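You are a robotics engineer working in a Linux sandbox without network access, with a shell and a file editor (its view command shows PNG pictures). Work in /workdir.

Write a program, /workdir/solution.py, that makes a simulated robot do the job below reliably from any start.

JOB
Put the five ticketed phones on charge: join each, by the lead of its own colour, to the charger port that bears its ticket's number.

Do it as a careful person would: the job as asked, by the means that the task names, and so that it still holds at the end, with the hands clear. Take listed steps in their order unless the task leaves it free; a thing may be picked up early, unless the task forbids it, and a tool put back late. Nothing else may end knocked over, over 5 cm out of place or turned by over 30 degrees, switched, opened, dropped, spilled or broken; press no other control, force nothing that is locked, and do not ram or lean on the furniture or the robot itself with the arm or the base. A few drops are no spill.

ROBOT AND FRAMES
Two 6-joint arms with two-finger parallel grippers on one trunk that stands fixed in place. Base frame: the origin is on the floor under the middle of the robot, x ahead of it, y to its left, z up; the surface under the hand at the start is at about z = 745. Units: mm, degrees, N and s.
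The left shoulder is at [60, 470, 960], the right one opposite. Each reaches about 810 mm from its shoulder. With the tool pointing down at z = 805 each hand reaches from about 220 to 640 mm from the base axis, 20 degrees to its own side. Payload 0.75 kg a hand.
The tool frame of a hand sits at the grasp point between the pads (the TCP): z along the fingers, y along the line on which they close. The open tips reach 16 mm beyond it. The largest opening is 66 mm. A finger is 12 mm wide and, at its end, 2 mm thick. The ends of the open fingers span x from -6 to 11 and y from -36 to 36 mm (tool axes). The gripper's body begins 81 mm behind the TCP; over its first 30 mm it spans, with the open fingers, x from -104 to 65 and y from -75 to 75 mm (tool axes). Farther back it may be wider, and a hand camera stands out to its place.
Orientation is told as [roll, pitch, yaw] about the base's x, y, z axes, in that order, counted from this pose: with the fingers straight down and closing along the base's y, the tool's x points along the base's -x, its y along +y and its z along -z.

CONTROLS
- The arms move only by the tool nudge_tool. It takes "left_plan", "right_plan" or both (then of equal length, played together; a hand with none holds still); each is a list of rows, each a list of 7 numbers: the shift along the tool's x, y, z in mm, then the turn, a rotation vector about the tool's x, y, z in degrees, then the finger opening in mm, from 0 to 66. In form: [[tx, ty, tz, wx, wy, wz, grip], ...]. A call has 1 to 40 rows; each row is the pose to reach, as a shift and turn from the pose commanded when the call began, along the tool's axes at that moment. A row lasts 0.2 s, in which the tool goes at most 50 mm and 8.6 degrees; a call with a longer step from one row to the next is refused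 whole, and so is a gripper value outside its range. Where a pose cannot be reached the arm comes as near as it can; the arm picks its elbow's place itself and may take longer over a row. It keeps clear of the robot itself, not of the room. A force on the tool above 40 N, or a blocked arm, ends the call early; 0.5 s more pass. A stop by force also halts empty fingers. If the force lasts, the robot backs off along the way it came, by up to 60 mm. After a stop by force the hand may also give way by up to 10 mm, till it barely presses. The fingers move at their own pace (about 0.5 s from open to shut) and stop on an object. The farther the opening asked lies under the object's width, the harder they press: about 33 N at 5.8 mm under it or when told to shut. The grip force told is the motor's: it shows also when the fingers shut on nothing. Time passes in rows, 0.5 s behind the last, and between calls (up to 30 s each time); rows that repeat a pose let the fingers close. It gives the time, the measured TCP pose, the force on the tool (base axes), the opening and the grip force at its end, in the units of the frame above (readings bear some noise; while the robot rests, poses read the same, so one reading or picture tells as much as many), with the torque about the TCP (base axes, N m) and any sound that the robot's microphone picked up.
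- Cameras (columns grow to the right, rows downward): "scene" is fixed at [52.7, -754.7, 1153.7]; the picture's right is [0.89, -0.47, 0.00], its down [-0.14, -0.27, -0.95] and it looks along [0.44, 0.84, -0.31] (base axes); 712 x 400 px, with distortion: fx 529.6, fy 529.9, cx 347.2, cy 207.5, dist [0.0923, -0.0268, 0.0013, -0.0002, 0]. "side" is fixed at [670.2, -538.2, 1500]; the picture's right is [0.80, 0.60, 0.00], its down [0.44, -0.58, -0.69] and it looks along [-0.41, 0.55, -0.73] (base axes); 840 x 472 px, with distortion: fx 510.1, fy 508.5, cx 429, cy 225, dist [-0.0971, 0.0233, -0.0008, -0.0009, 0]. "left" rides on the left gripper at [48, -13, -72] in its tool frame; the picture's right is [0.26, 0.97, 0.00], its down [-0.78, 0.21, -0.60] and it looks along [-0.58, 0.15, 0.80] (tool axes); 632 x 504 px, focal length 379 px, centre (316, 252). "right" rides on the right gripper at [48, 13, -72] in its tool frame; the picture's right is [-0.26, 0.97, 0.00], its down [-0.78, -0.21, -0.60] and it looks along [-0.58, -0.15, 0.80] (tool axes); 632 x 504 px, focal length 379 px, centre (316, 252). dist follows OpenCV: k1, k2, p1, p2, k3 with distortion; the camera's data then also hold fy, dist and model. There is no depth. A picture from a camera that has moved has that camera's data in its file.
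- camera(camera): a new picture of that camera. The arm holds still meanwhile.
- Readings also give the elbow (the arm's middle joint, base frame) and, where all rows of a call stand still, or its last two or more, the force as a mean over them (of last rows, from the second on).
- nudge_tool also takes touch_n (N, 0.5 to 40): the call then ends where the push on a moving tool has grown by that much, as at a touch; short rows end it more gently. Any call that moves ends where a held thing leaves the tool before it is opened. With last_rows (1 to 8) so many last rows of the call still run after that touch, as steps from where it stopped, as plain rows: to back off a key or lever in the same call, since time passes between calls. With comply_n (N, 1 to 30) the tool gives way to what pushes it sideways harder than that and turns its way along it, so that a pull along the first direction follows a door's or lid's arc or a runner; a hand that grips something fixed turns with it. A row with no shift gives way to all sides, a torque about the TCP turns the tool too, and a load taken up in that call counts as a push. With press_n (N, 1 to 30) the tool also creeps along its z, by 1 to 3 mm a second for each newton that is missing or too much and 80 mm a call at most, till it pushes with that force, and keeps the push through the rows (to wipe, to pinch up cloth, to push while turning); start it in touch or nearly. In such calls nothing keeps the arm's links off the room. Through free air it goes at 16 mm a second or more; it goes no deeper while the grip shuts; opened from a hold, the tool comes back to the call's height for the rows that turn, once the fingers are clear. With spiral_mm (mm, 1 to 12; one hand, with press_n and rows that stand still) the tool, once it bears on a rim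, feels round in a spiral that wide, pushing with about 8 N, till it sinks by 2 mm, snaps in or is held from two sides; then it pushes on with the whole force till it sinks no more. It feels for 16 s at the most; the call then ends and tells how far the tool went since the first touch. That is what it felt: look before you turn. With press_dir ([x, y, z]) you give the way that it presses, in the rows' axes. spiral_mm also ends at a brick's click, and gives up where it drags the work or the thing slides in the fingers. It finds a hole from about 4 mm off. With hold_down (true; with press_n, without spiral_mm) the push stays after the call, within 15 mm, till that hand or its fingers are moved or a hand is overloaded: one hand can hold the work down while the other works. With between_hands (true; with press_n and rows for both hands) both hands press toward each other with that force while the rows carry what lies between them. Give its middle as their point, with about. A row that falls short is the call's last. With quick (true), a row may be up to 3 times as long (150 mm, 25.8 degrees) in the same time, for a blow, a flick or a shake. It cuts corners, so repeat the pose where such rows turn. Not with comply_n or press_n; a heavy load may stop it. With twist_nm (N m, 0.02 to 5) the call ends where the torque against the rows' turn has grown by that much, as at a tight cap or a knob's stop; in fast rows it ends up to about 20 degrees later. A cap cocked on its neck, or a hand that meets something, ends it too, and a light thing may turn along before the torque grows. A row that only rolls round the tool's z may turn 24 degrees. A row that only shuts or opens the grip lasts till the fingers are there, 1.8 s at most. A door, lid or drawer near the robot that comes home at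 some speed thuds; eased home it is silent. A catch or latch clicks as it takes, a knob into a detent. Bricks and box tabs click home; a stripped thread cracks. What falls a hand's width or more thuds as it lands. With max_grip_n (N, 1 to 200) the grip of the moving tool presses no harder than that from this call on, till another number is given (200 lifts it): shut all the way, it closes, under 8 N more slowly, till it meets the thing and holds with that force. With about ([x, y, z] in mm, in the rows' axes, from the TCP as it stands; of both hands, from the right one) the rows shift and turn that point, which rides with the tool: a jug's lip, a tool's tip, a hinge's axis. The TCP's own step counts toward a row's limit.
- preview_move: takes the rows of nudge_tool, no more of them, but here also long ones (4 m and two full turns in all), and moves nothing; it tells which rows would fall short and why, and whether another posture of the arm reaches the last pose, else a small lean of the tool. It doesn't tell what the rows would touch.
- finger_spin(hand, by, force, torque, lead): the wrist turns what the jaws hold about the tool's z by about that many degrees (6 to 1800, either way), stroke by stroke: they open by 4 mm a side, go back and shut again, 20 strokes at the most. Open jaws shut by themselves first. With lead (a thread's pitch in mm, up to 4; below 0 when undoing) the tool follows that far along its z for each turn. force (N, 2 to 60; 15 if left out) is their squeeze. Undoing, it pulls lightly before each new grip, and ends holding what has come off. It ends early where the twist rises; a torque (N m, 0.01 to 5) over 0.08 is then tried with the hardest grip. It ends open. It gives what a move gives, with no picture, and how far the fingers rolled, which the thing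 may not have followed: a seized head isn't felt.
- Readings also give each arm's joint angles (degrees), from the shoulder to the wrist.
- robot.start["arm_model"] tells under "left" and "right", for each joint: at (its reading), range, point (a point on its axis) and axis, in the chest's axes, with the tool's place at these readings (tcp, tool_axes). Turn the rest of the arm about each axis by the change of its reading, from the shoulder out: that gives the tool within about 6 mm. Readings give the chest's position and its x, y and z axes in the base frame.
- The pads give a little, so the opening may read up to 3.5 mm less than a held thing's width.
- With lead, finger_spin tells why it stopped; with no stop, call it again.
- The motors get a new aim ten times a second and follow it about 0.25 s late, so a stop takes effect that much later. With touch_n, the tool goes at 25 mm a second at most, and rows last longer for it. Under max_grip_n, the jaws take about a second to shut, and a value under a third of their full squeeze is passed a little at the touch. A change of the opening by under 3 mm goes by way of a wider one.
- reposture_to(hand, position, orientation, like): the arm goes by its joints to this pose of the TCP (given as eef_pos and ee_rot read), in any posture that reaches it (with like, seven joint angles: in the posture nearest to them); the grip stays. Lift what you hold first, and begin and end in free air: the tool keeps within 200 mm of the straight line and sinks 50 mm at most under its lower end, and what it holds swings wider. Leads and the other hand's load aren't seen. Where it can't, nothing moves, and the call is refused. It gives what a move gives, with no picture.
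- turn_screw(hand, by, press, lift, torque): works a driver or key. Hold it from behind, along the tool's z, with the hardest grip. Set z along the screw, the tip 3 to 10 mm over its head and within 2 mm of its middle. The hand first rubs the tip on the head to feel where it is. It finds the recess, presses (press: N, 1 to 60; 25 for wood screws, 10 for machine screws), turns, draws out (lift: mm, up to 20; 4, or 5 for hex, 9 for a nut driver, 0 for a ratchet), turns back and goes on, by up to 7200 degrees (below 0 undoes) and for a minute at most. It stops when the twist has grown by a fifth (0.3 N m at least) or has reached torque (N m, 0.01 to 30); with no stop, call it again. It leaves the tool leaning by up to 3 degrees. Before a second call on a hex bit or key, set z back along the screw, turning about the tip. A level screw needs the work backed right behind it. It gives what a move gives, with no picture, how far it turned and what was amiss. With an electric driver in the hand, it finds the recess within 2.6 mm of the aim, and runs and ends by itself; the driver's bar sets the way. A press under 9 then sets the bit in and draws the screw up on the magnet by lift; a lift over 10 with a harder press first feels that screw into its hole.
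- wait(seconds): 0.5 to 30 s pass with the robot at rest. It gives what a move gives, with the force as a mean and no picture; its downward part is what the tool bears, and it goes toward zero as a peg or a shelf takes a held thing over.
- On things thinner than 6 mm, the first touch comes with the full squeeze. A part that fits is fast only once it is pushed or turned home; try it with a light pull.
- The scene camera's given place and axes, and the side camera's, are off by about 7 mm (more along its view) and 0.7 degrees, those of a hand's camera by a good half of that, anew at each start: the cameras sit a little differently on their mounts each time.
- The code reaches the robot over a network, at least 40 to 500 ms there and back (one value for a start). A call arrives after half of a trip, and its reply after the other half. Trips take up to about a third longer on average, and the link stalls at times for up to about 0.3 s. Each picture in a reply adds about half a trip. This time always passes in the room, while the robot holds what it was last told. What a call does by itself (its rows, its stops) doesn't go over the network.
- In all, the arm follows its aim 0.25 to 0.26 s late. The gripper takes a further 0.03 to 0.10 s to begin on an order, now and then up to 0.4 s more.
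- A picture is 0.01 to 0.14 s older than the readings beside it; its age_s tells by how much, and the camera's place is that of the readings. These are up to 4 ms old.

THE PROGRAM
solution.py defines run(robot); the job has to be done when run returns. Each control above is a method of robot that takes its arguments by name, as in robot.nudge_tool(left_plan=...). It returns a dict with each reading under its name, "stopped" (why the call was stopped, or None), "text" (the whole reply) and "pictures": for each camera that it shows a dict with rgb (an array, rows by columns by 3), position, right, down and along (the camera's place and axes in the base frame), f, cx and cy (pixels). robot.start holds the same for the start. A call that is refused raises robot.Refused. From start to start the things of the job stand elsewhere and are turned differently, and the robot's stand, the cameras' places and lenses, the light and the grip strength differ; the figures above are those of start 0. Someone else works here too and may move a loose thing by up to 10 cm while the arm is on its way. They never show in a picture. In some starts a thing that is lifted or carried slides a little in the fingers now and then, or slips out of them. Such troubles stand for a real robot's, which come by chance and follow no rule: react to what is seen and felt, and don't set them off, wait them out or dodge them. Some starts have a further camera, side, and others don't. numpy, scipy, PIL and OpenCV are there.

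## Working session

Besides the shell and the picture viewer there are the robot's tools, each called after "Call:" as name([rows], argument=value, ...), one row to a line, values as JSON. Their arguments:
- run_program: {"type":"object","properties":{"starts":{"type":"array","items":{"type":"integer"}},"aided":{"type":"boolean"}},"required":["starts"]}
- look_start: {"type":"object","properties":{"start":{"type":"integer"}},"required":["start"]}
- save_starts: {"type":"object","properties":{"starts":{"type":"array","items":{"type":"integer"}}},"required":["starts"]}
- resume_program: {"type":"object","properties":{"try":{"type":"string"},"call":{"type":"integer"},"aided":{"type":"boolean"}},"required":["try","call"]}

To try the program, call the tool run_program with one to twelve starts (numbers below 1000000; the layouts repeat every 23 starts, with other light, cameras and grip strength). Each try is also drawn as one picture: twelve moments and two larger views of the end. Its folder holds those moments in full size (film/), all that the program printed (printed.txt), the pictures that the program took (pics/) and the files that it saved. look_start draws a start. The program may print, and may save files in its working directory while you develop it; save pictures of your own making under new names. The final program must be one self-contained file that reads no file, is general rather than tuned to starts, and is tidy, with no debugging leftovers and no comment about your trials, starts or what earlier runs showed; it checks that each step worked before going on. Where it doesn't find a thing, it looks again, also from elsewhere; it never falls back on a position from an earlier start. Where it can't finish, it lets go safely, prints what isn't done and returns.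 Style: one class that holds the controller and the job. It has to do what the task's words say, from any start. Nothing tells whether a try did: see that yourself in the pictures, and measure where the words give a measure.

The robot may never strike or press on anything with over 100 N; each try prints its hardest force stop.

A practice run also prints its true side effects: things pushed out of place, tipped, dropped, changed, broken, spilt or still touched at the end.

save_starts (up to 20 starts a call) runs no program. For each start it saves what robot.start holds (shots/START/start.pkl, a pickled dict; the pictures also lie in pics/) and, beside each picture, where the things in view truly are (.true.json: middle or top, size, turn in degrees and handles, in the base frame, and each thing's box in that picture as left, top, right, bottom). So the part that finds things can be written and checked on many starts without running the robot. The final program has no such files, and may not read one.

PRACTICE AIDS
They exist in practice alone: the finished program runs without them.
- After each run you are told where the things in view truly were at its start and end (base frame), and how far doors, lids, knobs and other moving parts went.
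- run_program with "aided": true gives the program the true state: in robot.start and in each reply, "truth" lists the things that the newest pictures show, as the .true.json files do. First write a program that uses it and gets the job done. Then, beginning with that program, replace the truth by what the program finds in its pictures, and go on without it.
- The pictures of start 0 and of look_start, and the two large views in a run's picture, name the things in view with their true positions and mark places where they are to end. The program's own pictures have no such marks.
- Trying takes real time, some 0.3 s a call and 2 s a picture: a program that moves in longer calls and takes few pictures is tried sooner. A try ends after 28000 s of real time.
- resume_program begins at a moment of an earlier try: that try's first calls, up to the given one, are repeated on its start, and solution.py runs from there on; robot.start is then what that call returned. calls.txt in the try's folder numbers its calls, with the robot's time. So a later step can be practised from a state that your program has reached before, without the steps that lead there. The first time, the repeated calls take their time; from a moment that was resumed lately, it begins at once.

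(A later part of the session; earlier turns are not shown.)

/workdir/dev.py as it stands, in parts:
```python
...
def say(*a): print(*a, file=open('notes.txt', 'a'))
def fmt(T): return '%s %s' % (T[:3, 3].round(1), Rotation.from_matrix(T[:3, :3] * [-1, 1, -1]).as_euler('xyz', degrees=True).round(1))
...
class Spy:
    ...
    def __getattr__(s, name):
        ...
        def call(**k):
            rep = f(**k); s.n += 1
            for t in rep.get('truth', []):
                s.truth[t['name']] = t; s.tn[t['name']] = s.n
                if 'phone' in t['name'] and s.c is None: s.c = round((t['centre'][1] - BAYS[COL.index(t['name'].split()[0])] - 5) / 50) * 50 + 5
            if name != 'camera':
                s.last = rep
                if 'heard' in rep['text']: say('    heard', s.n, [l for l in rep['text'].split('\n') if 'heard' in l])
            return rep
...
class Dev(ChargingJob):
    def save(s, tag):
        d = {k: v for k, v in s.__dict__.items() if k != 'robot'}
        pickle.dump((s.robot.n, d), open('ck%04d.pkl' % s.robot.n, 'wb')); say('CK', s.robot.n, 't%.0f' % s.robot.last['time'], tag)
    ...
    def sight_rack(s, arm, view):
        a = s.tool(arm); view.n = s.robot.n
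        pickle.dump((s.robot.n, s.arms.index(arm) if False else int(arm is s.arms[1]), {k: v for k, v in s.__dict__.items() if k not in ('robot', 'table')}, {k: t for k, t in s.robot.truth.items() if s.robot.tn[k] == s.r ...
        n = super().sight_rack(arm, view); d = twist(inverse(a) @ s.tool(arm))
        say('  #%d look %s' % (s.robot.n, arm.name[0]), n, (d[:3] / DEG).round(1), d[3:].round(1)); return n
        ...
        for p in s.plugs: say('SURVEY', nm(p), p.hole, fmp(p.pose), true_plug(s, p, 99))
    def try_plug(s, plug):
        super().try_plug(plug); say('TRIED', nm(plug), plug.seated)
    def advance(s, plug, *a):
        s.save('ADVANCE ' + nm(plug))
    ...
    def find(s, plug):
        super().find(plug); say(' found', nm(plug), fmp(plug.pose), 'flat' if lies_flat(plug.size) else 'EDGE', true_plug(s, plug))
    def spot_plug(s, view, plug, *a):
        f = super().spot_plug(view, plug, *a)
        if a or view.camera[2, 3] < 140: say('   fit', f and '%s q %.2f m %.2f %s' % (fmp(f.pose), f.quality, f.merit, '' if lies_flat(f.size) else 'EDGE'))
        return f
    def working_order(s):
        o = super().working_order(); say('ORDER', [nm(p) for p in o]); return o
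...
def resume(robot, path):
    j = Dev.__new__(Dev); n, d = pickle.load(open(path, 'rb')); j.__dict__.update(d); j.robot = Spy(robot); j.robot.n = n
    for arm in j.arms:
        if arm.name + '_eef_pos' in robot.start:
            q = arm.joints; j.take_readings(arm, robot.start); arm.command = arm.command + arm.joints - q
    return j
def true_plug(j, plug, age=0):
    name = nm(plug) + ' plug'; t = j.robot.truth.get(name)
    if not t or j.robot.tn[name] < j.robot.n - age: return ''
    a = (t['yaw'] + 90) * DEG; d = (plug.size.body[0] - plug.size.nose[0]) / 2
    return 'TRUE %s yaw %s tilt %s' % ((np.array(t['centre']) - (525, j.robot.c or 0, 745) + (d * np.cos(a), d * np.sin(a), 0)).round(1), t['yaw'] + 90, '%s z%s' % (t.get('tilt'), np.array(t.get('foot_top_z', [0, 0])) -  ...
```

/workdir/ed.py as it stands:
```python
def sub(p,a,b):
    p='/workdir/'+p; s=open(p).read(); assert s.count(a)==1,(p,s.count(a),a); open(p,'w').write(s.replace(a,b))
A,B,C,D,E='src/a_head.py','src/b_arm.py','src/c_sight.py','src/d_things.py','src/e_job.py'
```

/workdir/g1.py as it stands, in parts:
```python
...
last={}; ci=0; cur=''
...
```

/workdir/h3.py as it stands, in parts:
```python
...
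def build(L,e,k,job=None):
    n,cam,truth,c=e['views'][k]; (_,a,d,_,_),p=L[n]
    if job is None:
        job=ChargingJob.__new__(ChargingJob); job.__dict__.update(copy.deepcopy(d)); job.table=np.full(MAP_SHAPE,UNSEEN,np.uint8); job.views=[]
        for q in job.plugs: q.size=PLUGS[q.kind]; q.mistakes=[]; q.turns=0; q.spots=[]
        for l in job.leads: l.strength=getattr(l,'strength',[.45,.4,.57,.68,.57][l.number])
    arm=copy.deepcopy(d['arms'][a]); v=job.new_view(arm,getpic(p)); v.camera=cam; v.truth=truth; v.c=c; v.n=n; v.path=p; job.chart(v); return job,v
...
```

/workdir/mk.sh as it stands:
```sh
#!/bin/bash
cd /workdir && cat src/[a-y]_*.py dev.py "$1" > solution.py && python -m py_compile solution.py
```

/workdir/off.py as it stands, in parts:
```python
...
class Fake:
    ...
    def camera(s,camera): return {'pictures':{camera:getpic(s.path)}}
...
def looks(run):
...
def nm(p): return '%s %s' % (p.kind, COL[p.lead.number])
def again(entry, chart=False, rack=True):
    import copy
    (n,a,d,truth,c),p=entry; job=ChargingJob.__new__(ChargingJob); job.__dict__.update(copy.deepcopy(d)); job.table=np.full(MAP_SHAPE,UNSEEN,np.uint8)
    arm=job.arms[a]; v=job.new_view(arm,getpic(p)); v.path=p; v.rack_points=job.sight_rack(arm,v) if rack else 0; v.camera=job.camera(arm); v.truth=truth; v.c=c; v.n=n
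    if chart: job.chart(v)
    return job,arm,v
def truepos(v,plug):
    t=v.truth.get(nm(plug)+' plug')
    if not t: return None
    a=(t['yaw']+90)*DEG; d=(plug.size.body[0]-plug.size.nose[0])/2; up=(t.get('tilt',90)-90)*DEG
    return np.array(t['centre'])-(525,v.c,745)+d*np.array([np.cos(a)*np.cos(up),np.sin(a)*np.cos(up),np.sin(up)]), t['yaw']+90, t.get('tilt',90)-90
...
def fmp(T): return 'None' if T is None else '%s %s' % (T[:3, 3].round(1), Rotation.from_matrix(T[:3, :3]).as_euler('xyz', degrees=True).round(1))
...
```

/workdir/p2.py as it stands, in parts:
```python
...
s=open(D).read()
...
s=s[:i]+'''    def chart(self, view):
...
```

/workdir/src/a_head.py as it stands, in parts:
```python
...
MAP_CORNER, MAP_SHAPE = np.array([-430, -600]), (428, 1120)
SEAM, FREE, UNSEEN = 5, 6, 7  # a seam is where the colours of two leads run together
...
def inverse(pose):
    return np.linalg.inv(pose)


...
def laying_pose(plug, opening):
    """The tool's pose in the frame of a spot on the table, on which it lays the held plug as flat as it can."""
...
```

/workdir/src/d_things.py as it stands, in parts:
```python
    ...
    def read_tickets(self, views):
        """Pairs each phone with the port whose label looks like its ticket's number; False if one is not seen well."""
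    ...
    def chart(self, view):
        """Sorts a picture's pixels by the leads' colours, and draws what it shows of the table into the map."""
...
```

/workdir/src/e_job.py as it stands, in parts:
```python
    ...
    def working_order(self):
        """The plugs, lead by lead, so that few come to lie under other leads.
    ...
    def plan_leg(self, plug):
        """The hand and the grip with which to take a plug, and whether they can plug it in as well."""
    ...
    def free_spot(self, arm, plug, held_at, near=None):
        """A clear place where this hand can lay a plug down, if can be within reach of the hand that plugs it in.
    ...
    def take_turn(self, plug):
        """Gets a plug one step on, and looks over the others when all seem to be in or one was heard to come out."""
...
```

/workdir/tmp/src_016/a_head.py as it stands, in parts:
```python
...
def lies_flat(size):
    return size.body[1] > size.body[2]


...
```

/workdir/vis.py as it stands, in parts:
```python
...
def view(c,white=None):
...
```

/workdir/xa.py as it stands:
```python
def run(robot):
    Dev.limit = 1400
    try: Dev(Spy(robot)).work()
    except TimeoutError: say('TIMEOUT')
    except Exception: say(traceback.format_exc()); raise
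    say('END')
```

```bash
cd /workdir && cat h3.py && cat g0.py g1.py && python - <<'EOF'
from ed import *
P='dev.py'
sub(P,"d = {k: v for k, v in s.__dict__.items() if k != 'robot'}","d = {k: v for k, v in s.__dict__.items() if k not in ('robot', 'views', 'troubles')}")
sub(P,"if k not in ('robot', 'table')}","if k not in ('robot', 'table', 'views', 'troubles')}")
sub(P,"""    def try_plug(s, plug):
        super().try_plug(plug); say('TRIED', nm(plug), plug.seated)
""","""    def take_turn(s, plug):
        super().take_turn(plug); say('TRIED', nm(plug), plug.seated, 't%.0f' % s.robot.last['time'])
""")
sub(P,"'flat' if lies_flat(plug.size) else 'EDGE', ","")
sub(P,"""    def spot_plug(s, view, plug, *a):
        f = super().spot_plug(view, plug, *a)
        if a or view.camera[2, 3] < 140: say('   fit', f and '%s q %.2f m %.2f %s' % (fmp(f.pose), f.quality, f.merit, '' if lies_flat(f.size) else 'EDGE'))
        return f
""","""    def spot_plug(s, plug):
        t = time.process_time(); f = super().spot_plug(plug)
        say('   fit', nm(plug), f and '%s q %.2f (%.2f %.2f) m %.2f looks %d' % (fmp(f.pose), f.quality, f.score, f.share, f.merit, f.close_looks), 'cpu %.1f' % (time.process_time() - t))
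        return f
    def approach(s, arm, plug, grip):
        g = super().approach(arm, plug, grip); say('   approach', fmp(plug.pose), true_plug(s, plug), 'goal', fmt(g)); return g
    def settle(s, arm, goal, tolerance):
        r = super().settle(arm, goal, tolerance); say('   settled %.1f above' % r); return r
    def draped(s, arm, view):
        r = super().draped(arm, view)
        if r: say('   DRAPED')
        return r
    def recover(s, arm):
        say('   recover', arm.name); super().recover(arm)
""")
sub(P,"j.robot = Spy(robot); j.robot.n = n","j.robot = Spy(robot); j.robot.n = n; j.views = []; j.troubles = (RuntimeError, robot.Refused)")
sub(P,"""                if 'heard' in rep['text']:""","""                if rep.get('stopped'): say('    STOPPED', s.n, rep['stopped'])
                if 'heard' in rep['text']:""")
sub('off.py',"job.table=np.full(MAP_SHAPE,UNSEEN,np.uint8)\n","job.table=np.full(MAP_SHAPE,UNSEEN,np.uint8); job.views=[]; job.troubles=(RuntimeError,)\n")
EOF
grep -n "heard" runs/016_start*/notes.txt | sed 's/.*heard [0-9]*//' | sort | uniq -c | sort -rn | head -20
```

```text
from off import *
import copy,os
def load(run):
    return looks(run),pickle.load(open(f'tmp/ep/{run}.pkl','rb'))
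def build(L,e,k,job=None):
    n,cam,truth,c=e['views'][k]; (_,a,d,_,_),p=L[n]
    if job is None:
        job=ChargingJob.__new__(ChargingJob); job.__dict__.update(copy.deepcopy(d)); job.table=np.full(MAP_SHAPE,UNSEEN,np.uint8); job.views=[]
        for q in job.plugs: q.size=PLUGS[q.kind]; q.mistakes=[]; q.turns=0; q.spots=[]
        for l in job.leads: l.strength=getattr(l,'strength',[.45,.4,.57,.68,.57][l.number])
    arm=copy.deepcopy(d['arms'][a]); v=job.new_view(arm,getpic(p)); v.camera=cam; v.truth=truth; v.c=c; v.n=n; v.path=p; job.chart(v); return job,v
def truth_of(e,plug):
    for n,cam,truth,c in e['views'][::-1]:
        t=truth.get(nm(plug)+' plug')
        if t:
            a=(t['yaw']+90)*DEG; up=(t.get('tilt',90)-90)*DEG; d=(plug.size.body[0]-plug.size.nose[0])/2-12
            return np.array(t['centre'])-(525,c,745)+d*np.array([np.cos(a)*np.cos(up),np.sin(a)*np.cos(up),np.sin(up)]),t['yaw']+90,up/DEG,np.array(t['foot_top_z'])-745
def evaluate(run,which=None,upto=4,verbose=True):
    L,eps=load(run); rows=[]
    for e in eps:
        if not e['views'] or (which and e['n'] not in which): continue
        job=None; line=[]
        for k in range(min(len(e['views']),upto)):
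            job,v=build(L,e,k,job); plug=[p for p in job.plugs if nm(p)==e['name']][0]; T=truth_of(e,plug)
            t0=time.process_time(); f=job.spot_plug(plug); t0=time.process_time()-t0; fits=[]
            if T is None: continue
            if f is None: line.append('none'); rows.append((run,e['n'],k,None,0,0)); continue
            d=middle_of(f.pose)-T[0]; an=angles_of(f.pose); dy=(an[2]-T[1]+180)%360-180; good=np.linalg.norm(d[:2])<7 and (abs(dy)<25 or e['n']==423)
            false=max([g.merit for g in fits if g.plug is plug and np.linalg.norm((middle_of(g.pose)-T[0])[:2])>10],default=0)
            rows.append((run,e['n'],k,good,f.quality,false,d,dy,f.close_looks,an,T))
            line.append(('%s q%.2f(%.2f %.2f) c%d d%s y%d p%d%s %.1fs'%('ok' if good else 'BAD',f.quality,f.score,f.share,f.close_looks,d.round().astype(int),dy,an[1],' E' if abs(an[0])>45 else '',t0)))
        if verbose and T is not None: print(run[4:],e['n'],e['name'],T[0].round().astype(int),int(T[1]),int(T[2]),T[3].astype(int),'%.1fs'%t0,'|',' | '.join(line),flush=True)
    return rows
if __name__=='__main__':
    np.set_printoptions(precision=0)
    for run in sys.argv[1:]: evaluate(run,upto=int(os.environ.get('UPTO',4)))
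import sys,glob,cv2,numpy as np,pickle,os
def picmap(run):
    c=f'tmp/pm_{run}.pkl'
    if os.path.exists(c): return pickle.load(open(c,'rb'))
    import off
    m={n:e[1] for n,e in off.looks(run).items()}; pickle.dump(m,open(c,'wb')); return m
def sheet(run,ns,cols=4,w=420,out='tmp/m.png'):
    ims=[]; M=picmap(run)
    for n in ns:
        p=M[n]
        im=cv2.imread(p); im=cv2.resize(im,(w,int(w*im.shape[0]/im.shape[1])),interpolation=cv2.INTER_AREA); cv2.putText(im,f'{n}{p.split("_")[-1][0]}',(5,20),0,0.7,(0,255,255),2); ims.append(im)
    while len(ims)%cols: ims.append(0*ims[0])
    cv2.imwrite(out,np.vstack([np.hstack(ims[i:i+cols]) for i in range(0,len(ims),cols)]))
if __name__=='__main__':
    run=sys.argv[1]; ns=[]
    if os.path.exists('tmp/m.png'): os.remove('tmp/m.png')
    for a in sys.argv[2:]:
        if '-' in a: lo,hi=map(int,a.split('-')); ns+=[n for n in picmap(run) if lo<=n<=hi]
        else: ns.append(int(a))
    cols=2 if len(ns)<=4 else 3 if len(ns)<=9 else 4
    sheet(run,ns,cols,{2:560,3:440,4:360}[cols]); print(ns)
import sys,re,off,numpy as np
run=sys.argv[1]; L=off.looks(run)
cks=[(int(m[1]),m[2]) for l in open(f'runs/{run}/notes.txt') if (m:=re.match(r'CK (\d+) t\d+ (.*)',l))]
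last={}; ci=0; cur=''
for n,((_,a,d,truth,c),p) in L.items():
    while ci<len(cks) and cks[ci][0]<n:
        if cks[ci][1]!=cur: print('--',cks[ci])
        cur=cks[ci][1]; ci+=1
    for k,t in truth.items():
        if 'plug' not in k or c is None: continue
        P=np.array(t['centre'])-(525,c,745)
        if k[:-5] in cur: last[k]=(P,n); continue
        if k in last and np.linalg.norm(P-last[k][0])>15: print(f'     #{last[k][1]}..{n}',k,last[k][0],'->',P,'yaw',t['yaw']+90,'tilt',t.get('tilt'),np.array(t.get('foot_top_z',[0,0]))-745); last[k]=(P,n)
        elif k not in last: last[k]=(P,n)
        else: last[k]=(last[k][0],n)
     65  ['heard: snap']
      3  ['heard: pop']
```

```bash
cd /workdir && cat > h8.py <<'EOF'
from off import *
import copy
for run in sys.argv[1:]:
    L=looks(run); ns=sorted(L); 
    first=[n for n in ns if not L[n][0][2]['plugs']]
    nxt=[n for n in ns if L[n][0][2]['plugs']][0]
    job=None; views=[]; truth={}
    for n in first:
        job,arm,v=again(L[n]); views.append(v); truth.update(v.truth)
    views=[v for v in views if v.rack_points]
    print(run,len(views),job.read_tickets(views),[round(float(l.strength),2) for l in job.leads])
    t0=time.process_time()
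    for v in views: job.chart(v)
    print('chart',time.process_time()-t0)
    v.truth=truth
    for p in job.plugs:
        t0=time.process_time(); f=job.spot_plug(p)
        if f and f.merit>.55: p.pose,p.seen=f.pose,True
        T=truepos(v,p)
        print('  ',nm(p),f and (fmp(f.pose),round(f.quality,2)),T and (T[0].round(1),round(T[1])),'%.1fs'%(time.process_time()-t0), '' if f and T and np.linalg.norm((f.pose[:3,3]-T[0])[:2])<6 else 'BAD')
    for plug in job.plugs: plug.side = 1 if plug.pose[1, 3] > plug.partner.pose[1, 3] else -1
    print([nm(p) for p in job.working_order()])
    job.views=job.views
    for p in job.plugs:
        t0=time.process_time()
        try:
            l=job.plan_leg(p); s='%s %s cost %.1f grip %.1f %s %s'%(l.arm.name,'direct' if l.direct else 'relay',l.cost,l.grip.cost,l.grip.on_body,l.grip.pose[:3,3])
            t1=time.process_time()
            if not l.direct:
                p.in_hand=inverse(l.grip.pose); lp=laying_pose(p,24)
                s+=' spot '+fmp(job.free_spot(l.arm,p,lp))+' lay '+str(lp[:3,3])+' %.1fs'%(time.process_time()-t1)
        except RuntimeError as e: s=repr(e); t1=time.process_time()
        print('  ',nm(p),s,'%.1fs'%(t1-t0))
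EOF
python h8.py 016_start0 016_start3
```

```text
016_start0 12 True [0.43, 0.4, 0.55, 0.66, 0.57]
chart 0.6847638570000001
   large purple ('[-111.5  -98.4    4.9] [ 0.8  3.  19.8]', np.float64(0.97)) (array([-111. ,  -98.2,    4. ]), 19) 0.9s 
   small purple ('[-101.5 -142.5    3.6] [ 0.3  1.5 18.9]', np.float64(0.93)) (array([-101.7, -142.2,    3.7]), 19) 1.5s 
   large green ('[-46.7 154.    4.3] [ 0.  -0.   4.8]', np.float64(0.9)) (array([-47.6, 153.6,   4. ]), 4) 0.9s 
   small green ('[-49.7 100.2   3.2] [ 0.5  3.4 -4. ]', np.float64(0.88)) (array([-50.3, 100.4,   4. ]), -4) 1.5s 
   large blue ('[-146.5  258.3    4. ] [-0.1 -0.  33.6]', np.float64(0.91)) (array([-146.9,  257.6,    4. ]), 33) 1.1s 
   small blue ('[-121.7  217.2    2.8] [-0.5  2.  34. ]', np.float64(0.84)) (array([-121.7,  217.9,    4. ]), 34) 5.1s 
   large yellow ('[ -56.1 -245.9    5.2] [  0.3  -2.9 -22.6]', np.float64(0.83)) (array([ -56.4, -246.7,    4. ]), -26) 5.0s 
   small yellow ('[ -83.2 -289.9    3.1] [  0.8   0.4 -22.9]', np.float64(0.9)) (array([ -84. , -290.6,    4. ]), -24) 3.4s 
   large red ('[-96.7  16.6   4.5] [-0.   1.2  9.5]', np.float64(0.94)) (array([-96.7,  16.5,   4. ]), 10) 1.0s 
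   small red ('[-87.6 -35.2   3.2] [-0.9  0.5  8.7]', np.float64(0.89)) (array([-88.4, -34.5,   4. ]), 10) 1.7s 
['large red', 'small red', 'small green', 'large green', 'large yellow', 'small yellow', 'large purple', 'small purple', 'small blue', 'large blue']
   large purple right direct cost 0.6 grip 0.4 True [-20.88   0.    16.36] 0.2s
   small purple right direct cost 0.3 grip 0.3 True [-15.28   0.    16.92] 0.2s
   large green left direct cost 0.2 grip 0.2 True [-17.43   0.    16.44] 0.2s
   small green left relay cost 4.6 grip 0.1 True [-17.75   0.    16.93] spot [ -65. -100.    0.] [  0.   0. -60.] lay [-17.75   0.    21.28] 0.1s 0.2s
   large blue left relay cost 4.6 grip 0.1 True [-17.43   0.    16.43] spot [ -65. -100.    0.] [  0.   0. -60.] lay [-17.43   0.    21.31] 0.1s 0.1s
   small blue left relay cost 4.6 grip 0.1 True [-17.75   0.    16.93] spot [ -65. -100.    0.] [  0.    0.  -56.7] lay [-17.75   0.    21.28] 0.1s 0.1s
   large yellow right relay cost 4.6 grip 0.1 True [-17.41   0.    16.41] spot [-145.   60.    0.] [ 0.  0. 60.] lay [-17.41   0.    21.29] 0.1s 0.2s
   small yellow right relay cost 4.6 grip 0.1 True [-17.73   0.    16.9 ] spot [-125.   70.    0.] [ 0.  0. 60.] lay [-17.73   0.    21.25] 0.1s 0.2s
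   large red right direct cost 0.1 grip 0.1 True [-17.43   0.    16.44] 0.2s
   small red left direct cost 0.2 grip 0.2 True [-17.73   0.    16.9 ] 0.2s
016_start3 12 True [0.42, 0.4, 0.56, 0.65, 0.56]
chart 0.8012363700000051
   large purple ('[ -79.  -143.7    4.3] [-0.5  0.6  2.5]', np.float64(0.9)) (array([ -79.6, -143.6,    4. ]), 3) 1.0s 
   small purple ('[ -77.3 -195.9    4.7] [-0.8 -2.6  1.5]', np.float64(0.81)) (array([ -77.3, -195.5,    4. ]), 3) 6.5s 
   large green ('[-100.6  127.4    3.6] [  0.5   3.7 -34.6]', np.float64(0.94)) (array([-101.1,  127.2,    4.7]), -35) 1.0s 
   small green ('[-128.    83.5    3. ] [  0.8   0.7 -30.1]', np.float64(0.95)) (array([-128.4,   83.6,    3.7]), -30) 1.7s 
   large blue ('[-77.7 237.9   3.9] [-0.3  1.5 20.1]', np.float64(0.85)) (array([-78.1, 237.9,   4. ]), 20) 6.1s 
   small blue ('[-49.7 192.1   3.7] [ 0.1  3.4 29. ]', np.float64(0.97)) (array([-49.3, 192.2,   4. ]), 29) 2.1s 
   large yellow ('[-106.3 -235.3    4.6] [0.6 2.2 9.5]', np.float64(0.9)) (array([-106.7, -235.7,    4. ]), 9) 1.1s 
   small yellow ('[ -98.5 -286.6    5.5] [-0.2 -3.1  9.8]', np.float64(0.85)) (array([ -97.4, -286.6,    4. ]), 9) 4.0s 
   large red ('[-55.3  24.6   5.1] [0.9 2.4 3.4]', np.float64(0.83)) (array([-55.6,  24.4,   4. ]), 3) 6.0s 
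   small red ('[-51.9 -27.    3.7] [0.2 2.6 3.3]', np.float64(0.91)) (array([-52.3, -27.5,   4. ]), 3) 1.6s 
['small blue', 'large blue', 'large red', 'small red', 'small purple', 'large purple', 'small green', 'large green', 'large yellow', 'small yellow']
   large purple left direct cost 0.3 grip 0.3 True [-17.4    0.    16.39] 0.2s
   small purple right direct cost 0.2 grip 0.2 True [-17.74   0.    16.91] 0.2s
   large green left direct cost 0.8 grip 0.6 True [-13.02   0.    16.04] 0.6s
   small green left relay cost 5.2 grip 0.7 True [-8.5   0.   14.49] spot [-135. -110.    0.] [  0.   0. -75.] lay [-8.5   0.   18.84] 0.1s 0.5s
   large blue left direct cost 0.1 grip 0.1 True [-17.41   0.    16.41] 0.2s
   small blue left relay cost 4.6 grip 0.1 True [-17.77   0.    16.96] spot [-135. -110.    0.] [  0.    0.  -72.3] lay [-17.77   0.    21.31] 0.1s 0.2s
   large yellow right relay cost 4.6 grip 0.1 True [-17.39   0.    16.37] spot [-115.  -60.    0.] [ 0.   0.  59.6] lay [-17.39   0.    21.25] 0.1s 0.2s
   small yellow right relay cost 4.7 grip 0.1 True [-17.77   0.    16.96] spot [-125.  -60.    0.] [ 0.  0. 60.] lay [-17.77   0.    21.31] 0.1s 0.2s
   large red left direct cost 0.1 grip 0.1 True [-17.37   0.    16.34] 0.2s
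   small red left direct cost 0.3 grip 0.3 True [-15.28   0.    16.93] 0.2s
```

```bash
cd /workdir && sed -i 's/Dev.limit = 1400/Dev.limit = 1500/' xa.py && ./mk.sh xa.py && rm -rf tmp/src_017 && cp -r src tmp/src_017 && df -h . | tail -1 && du -sh runs
```

```text
/dev/vda        252G  3.5G   78G   5% /
1.9G	runs
```

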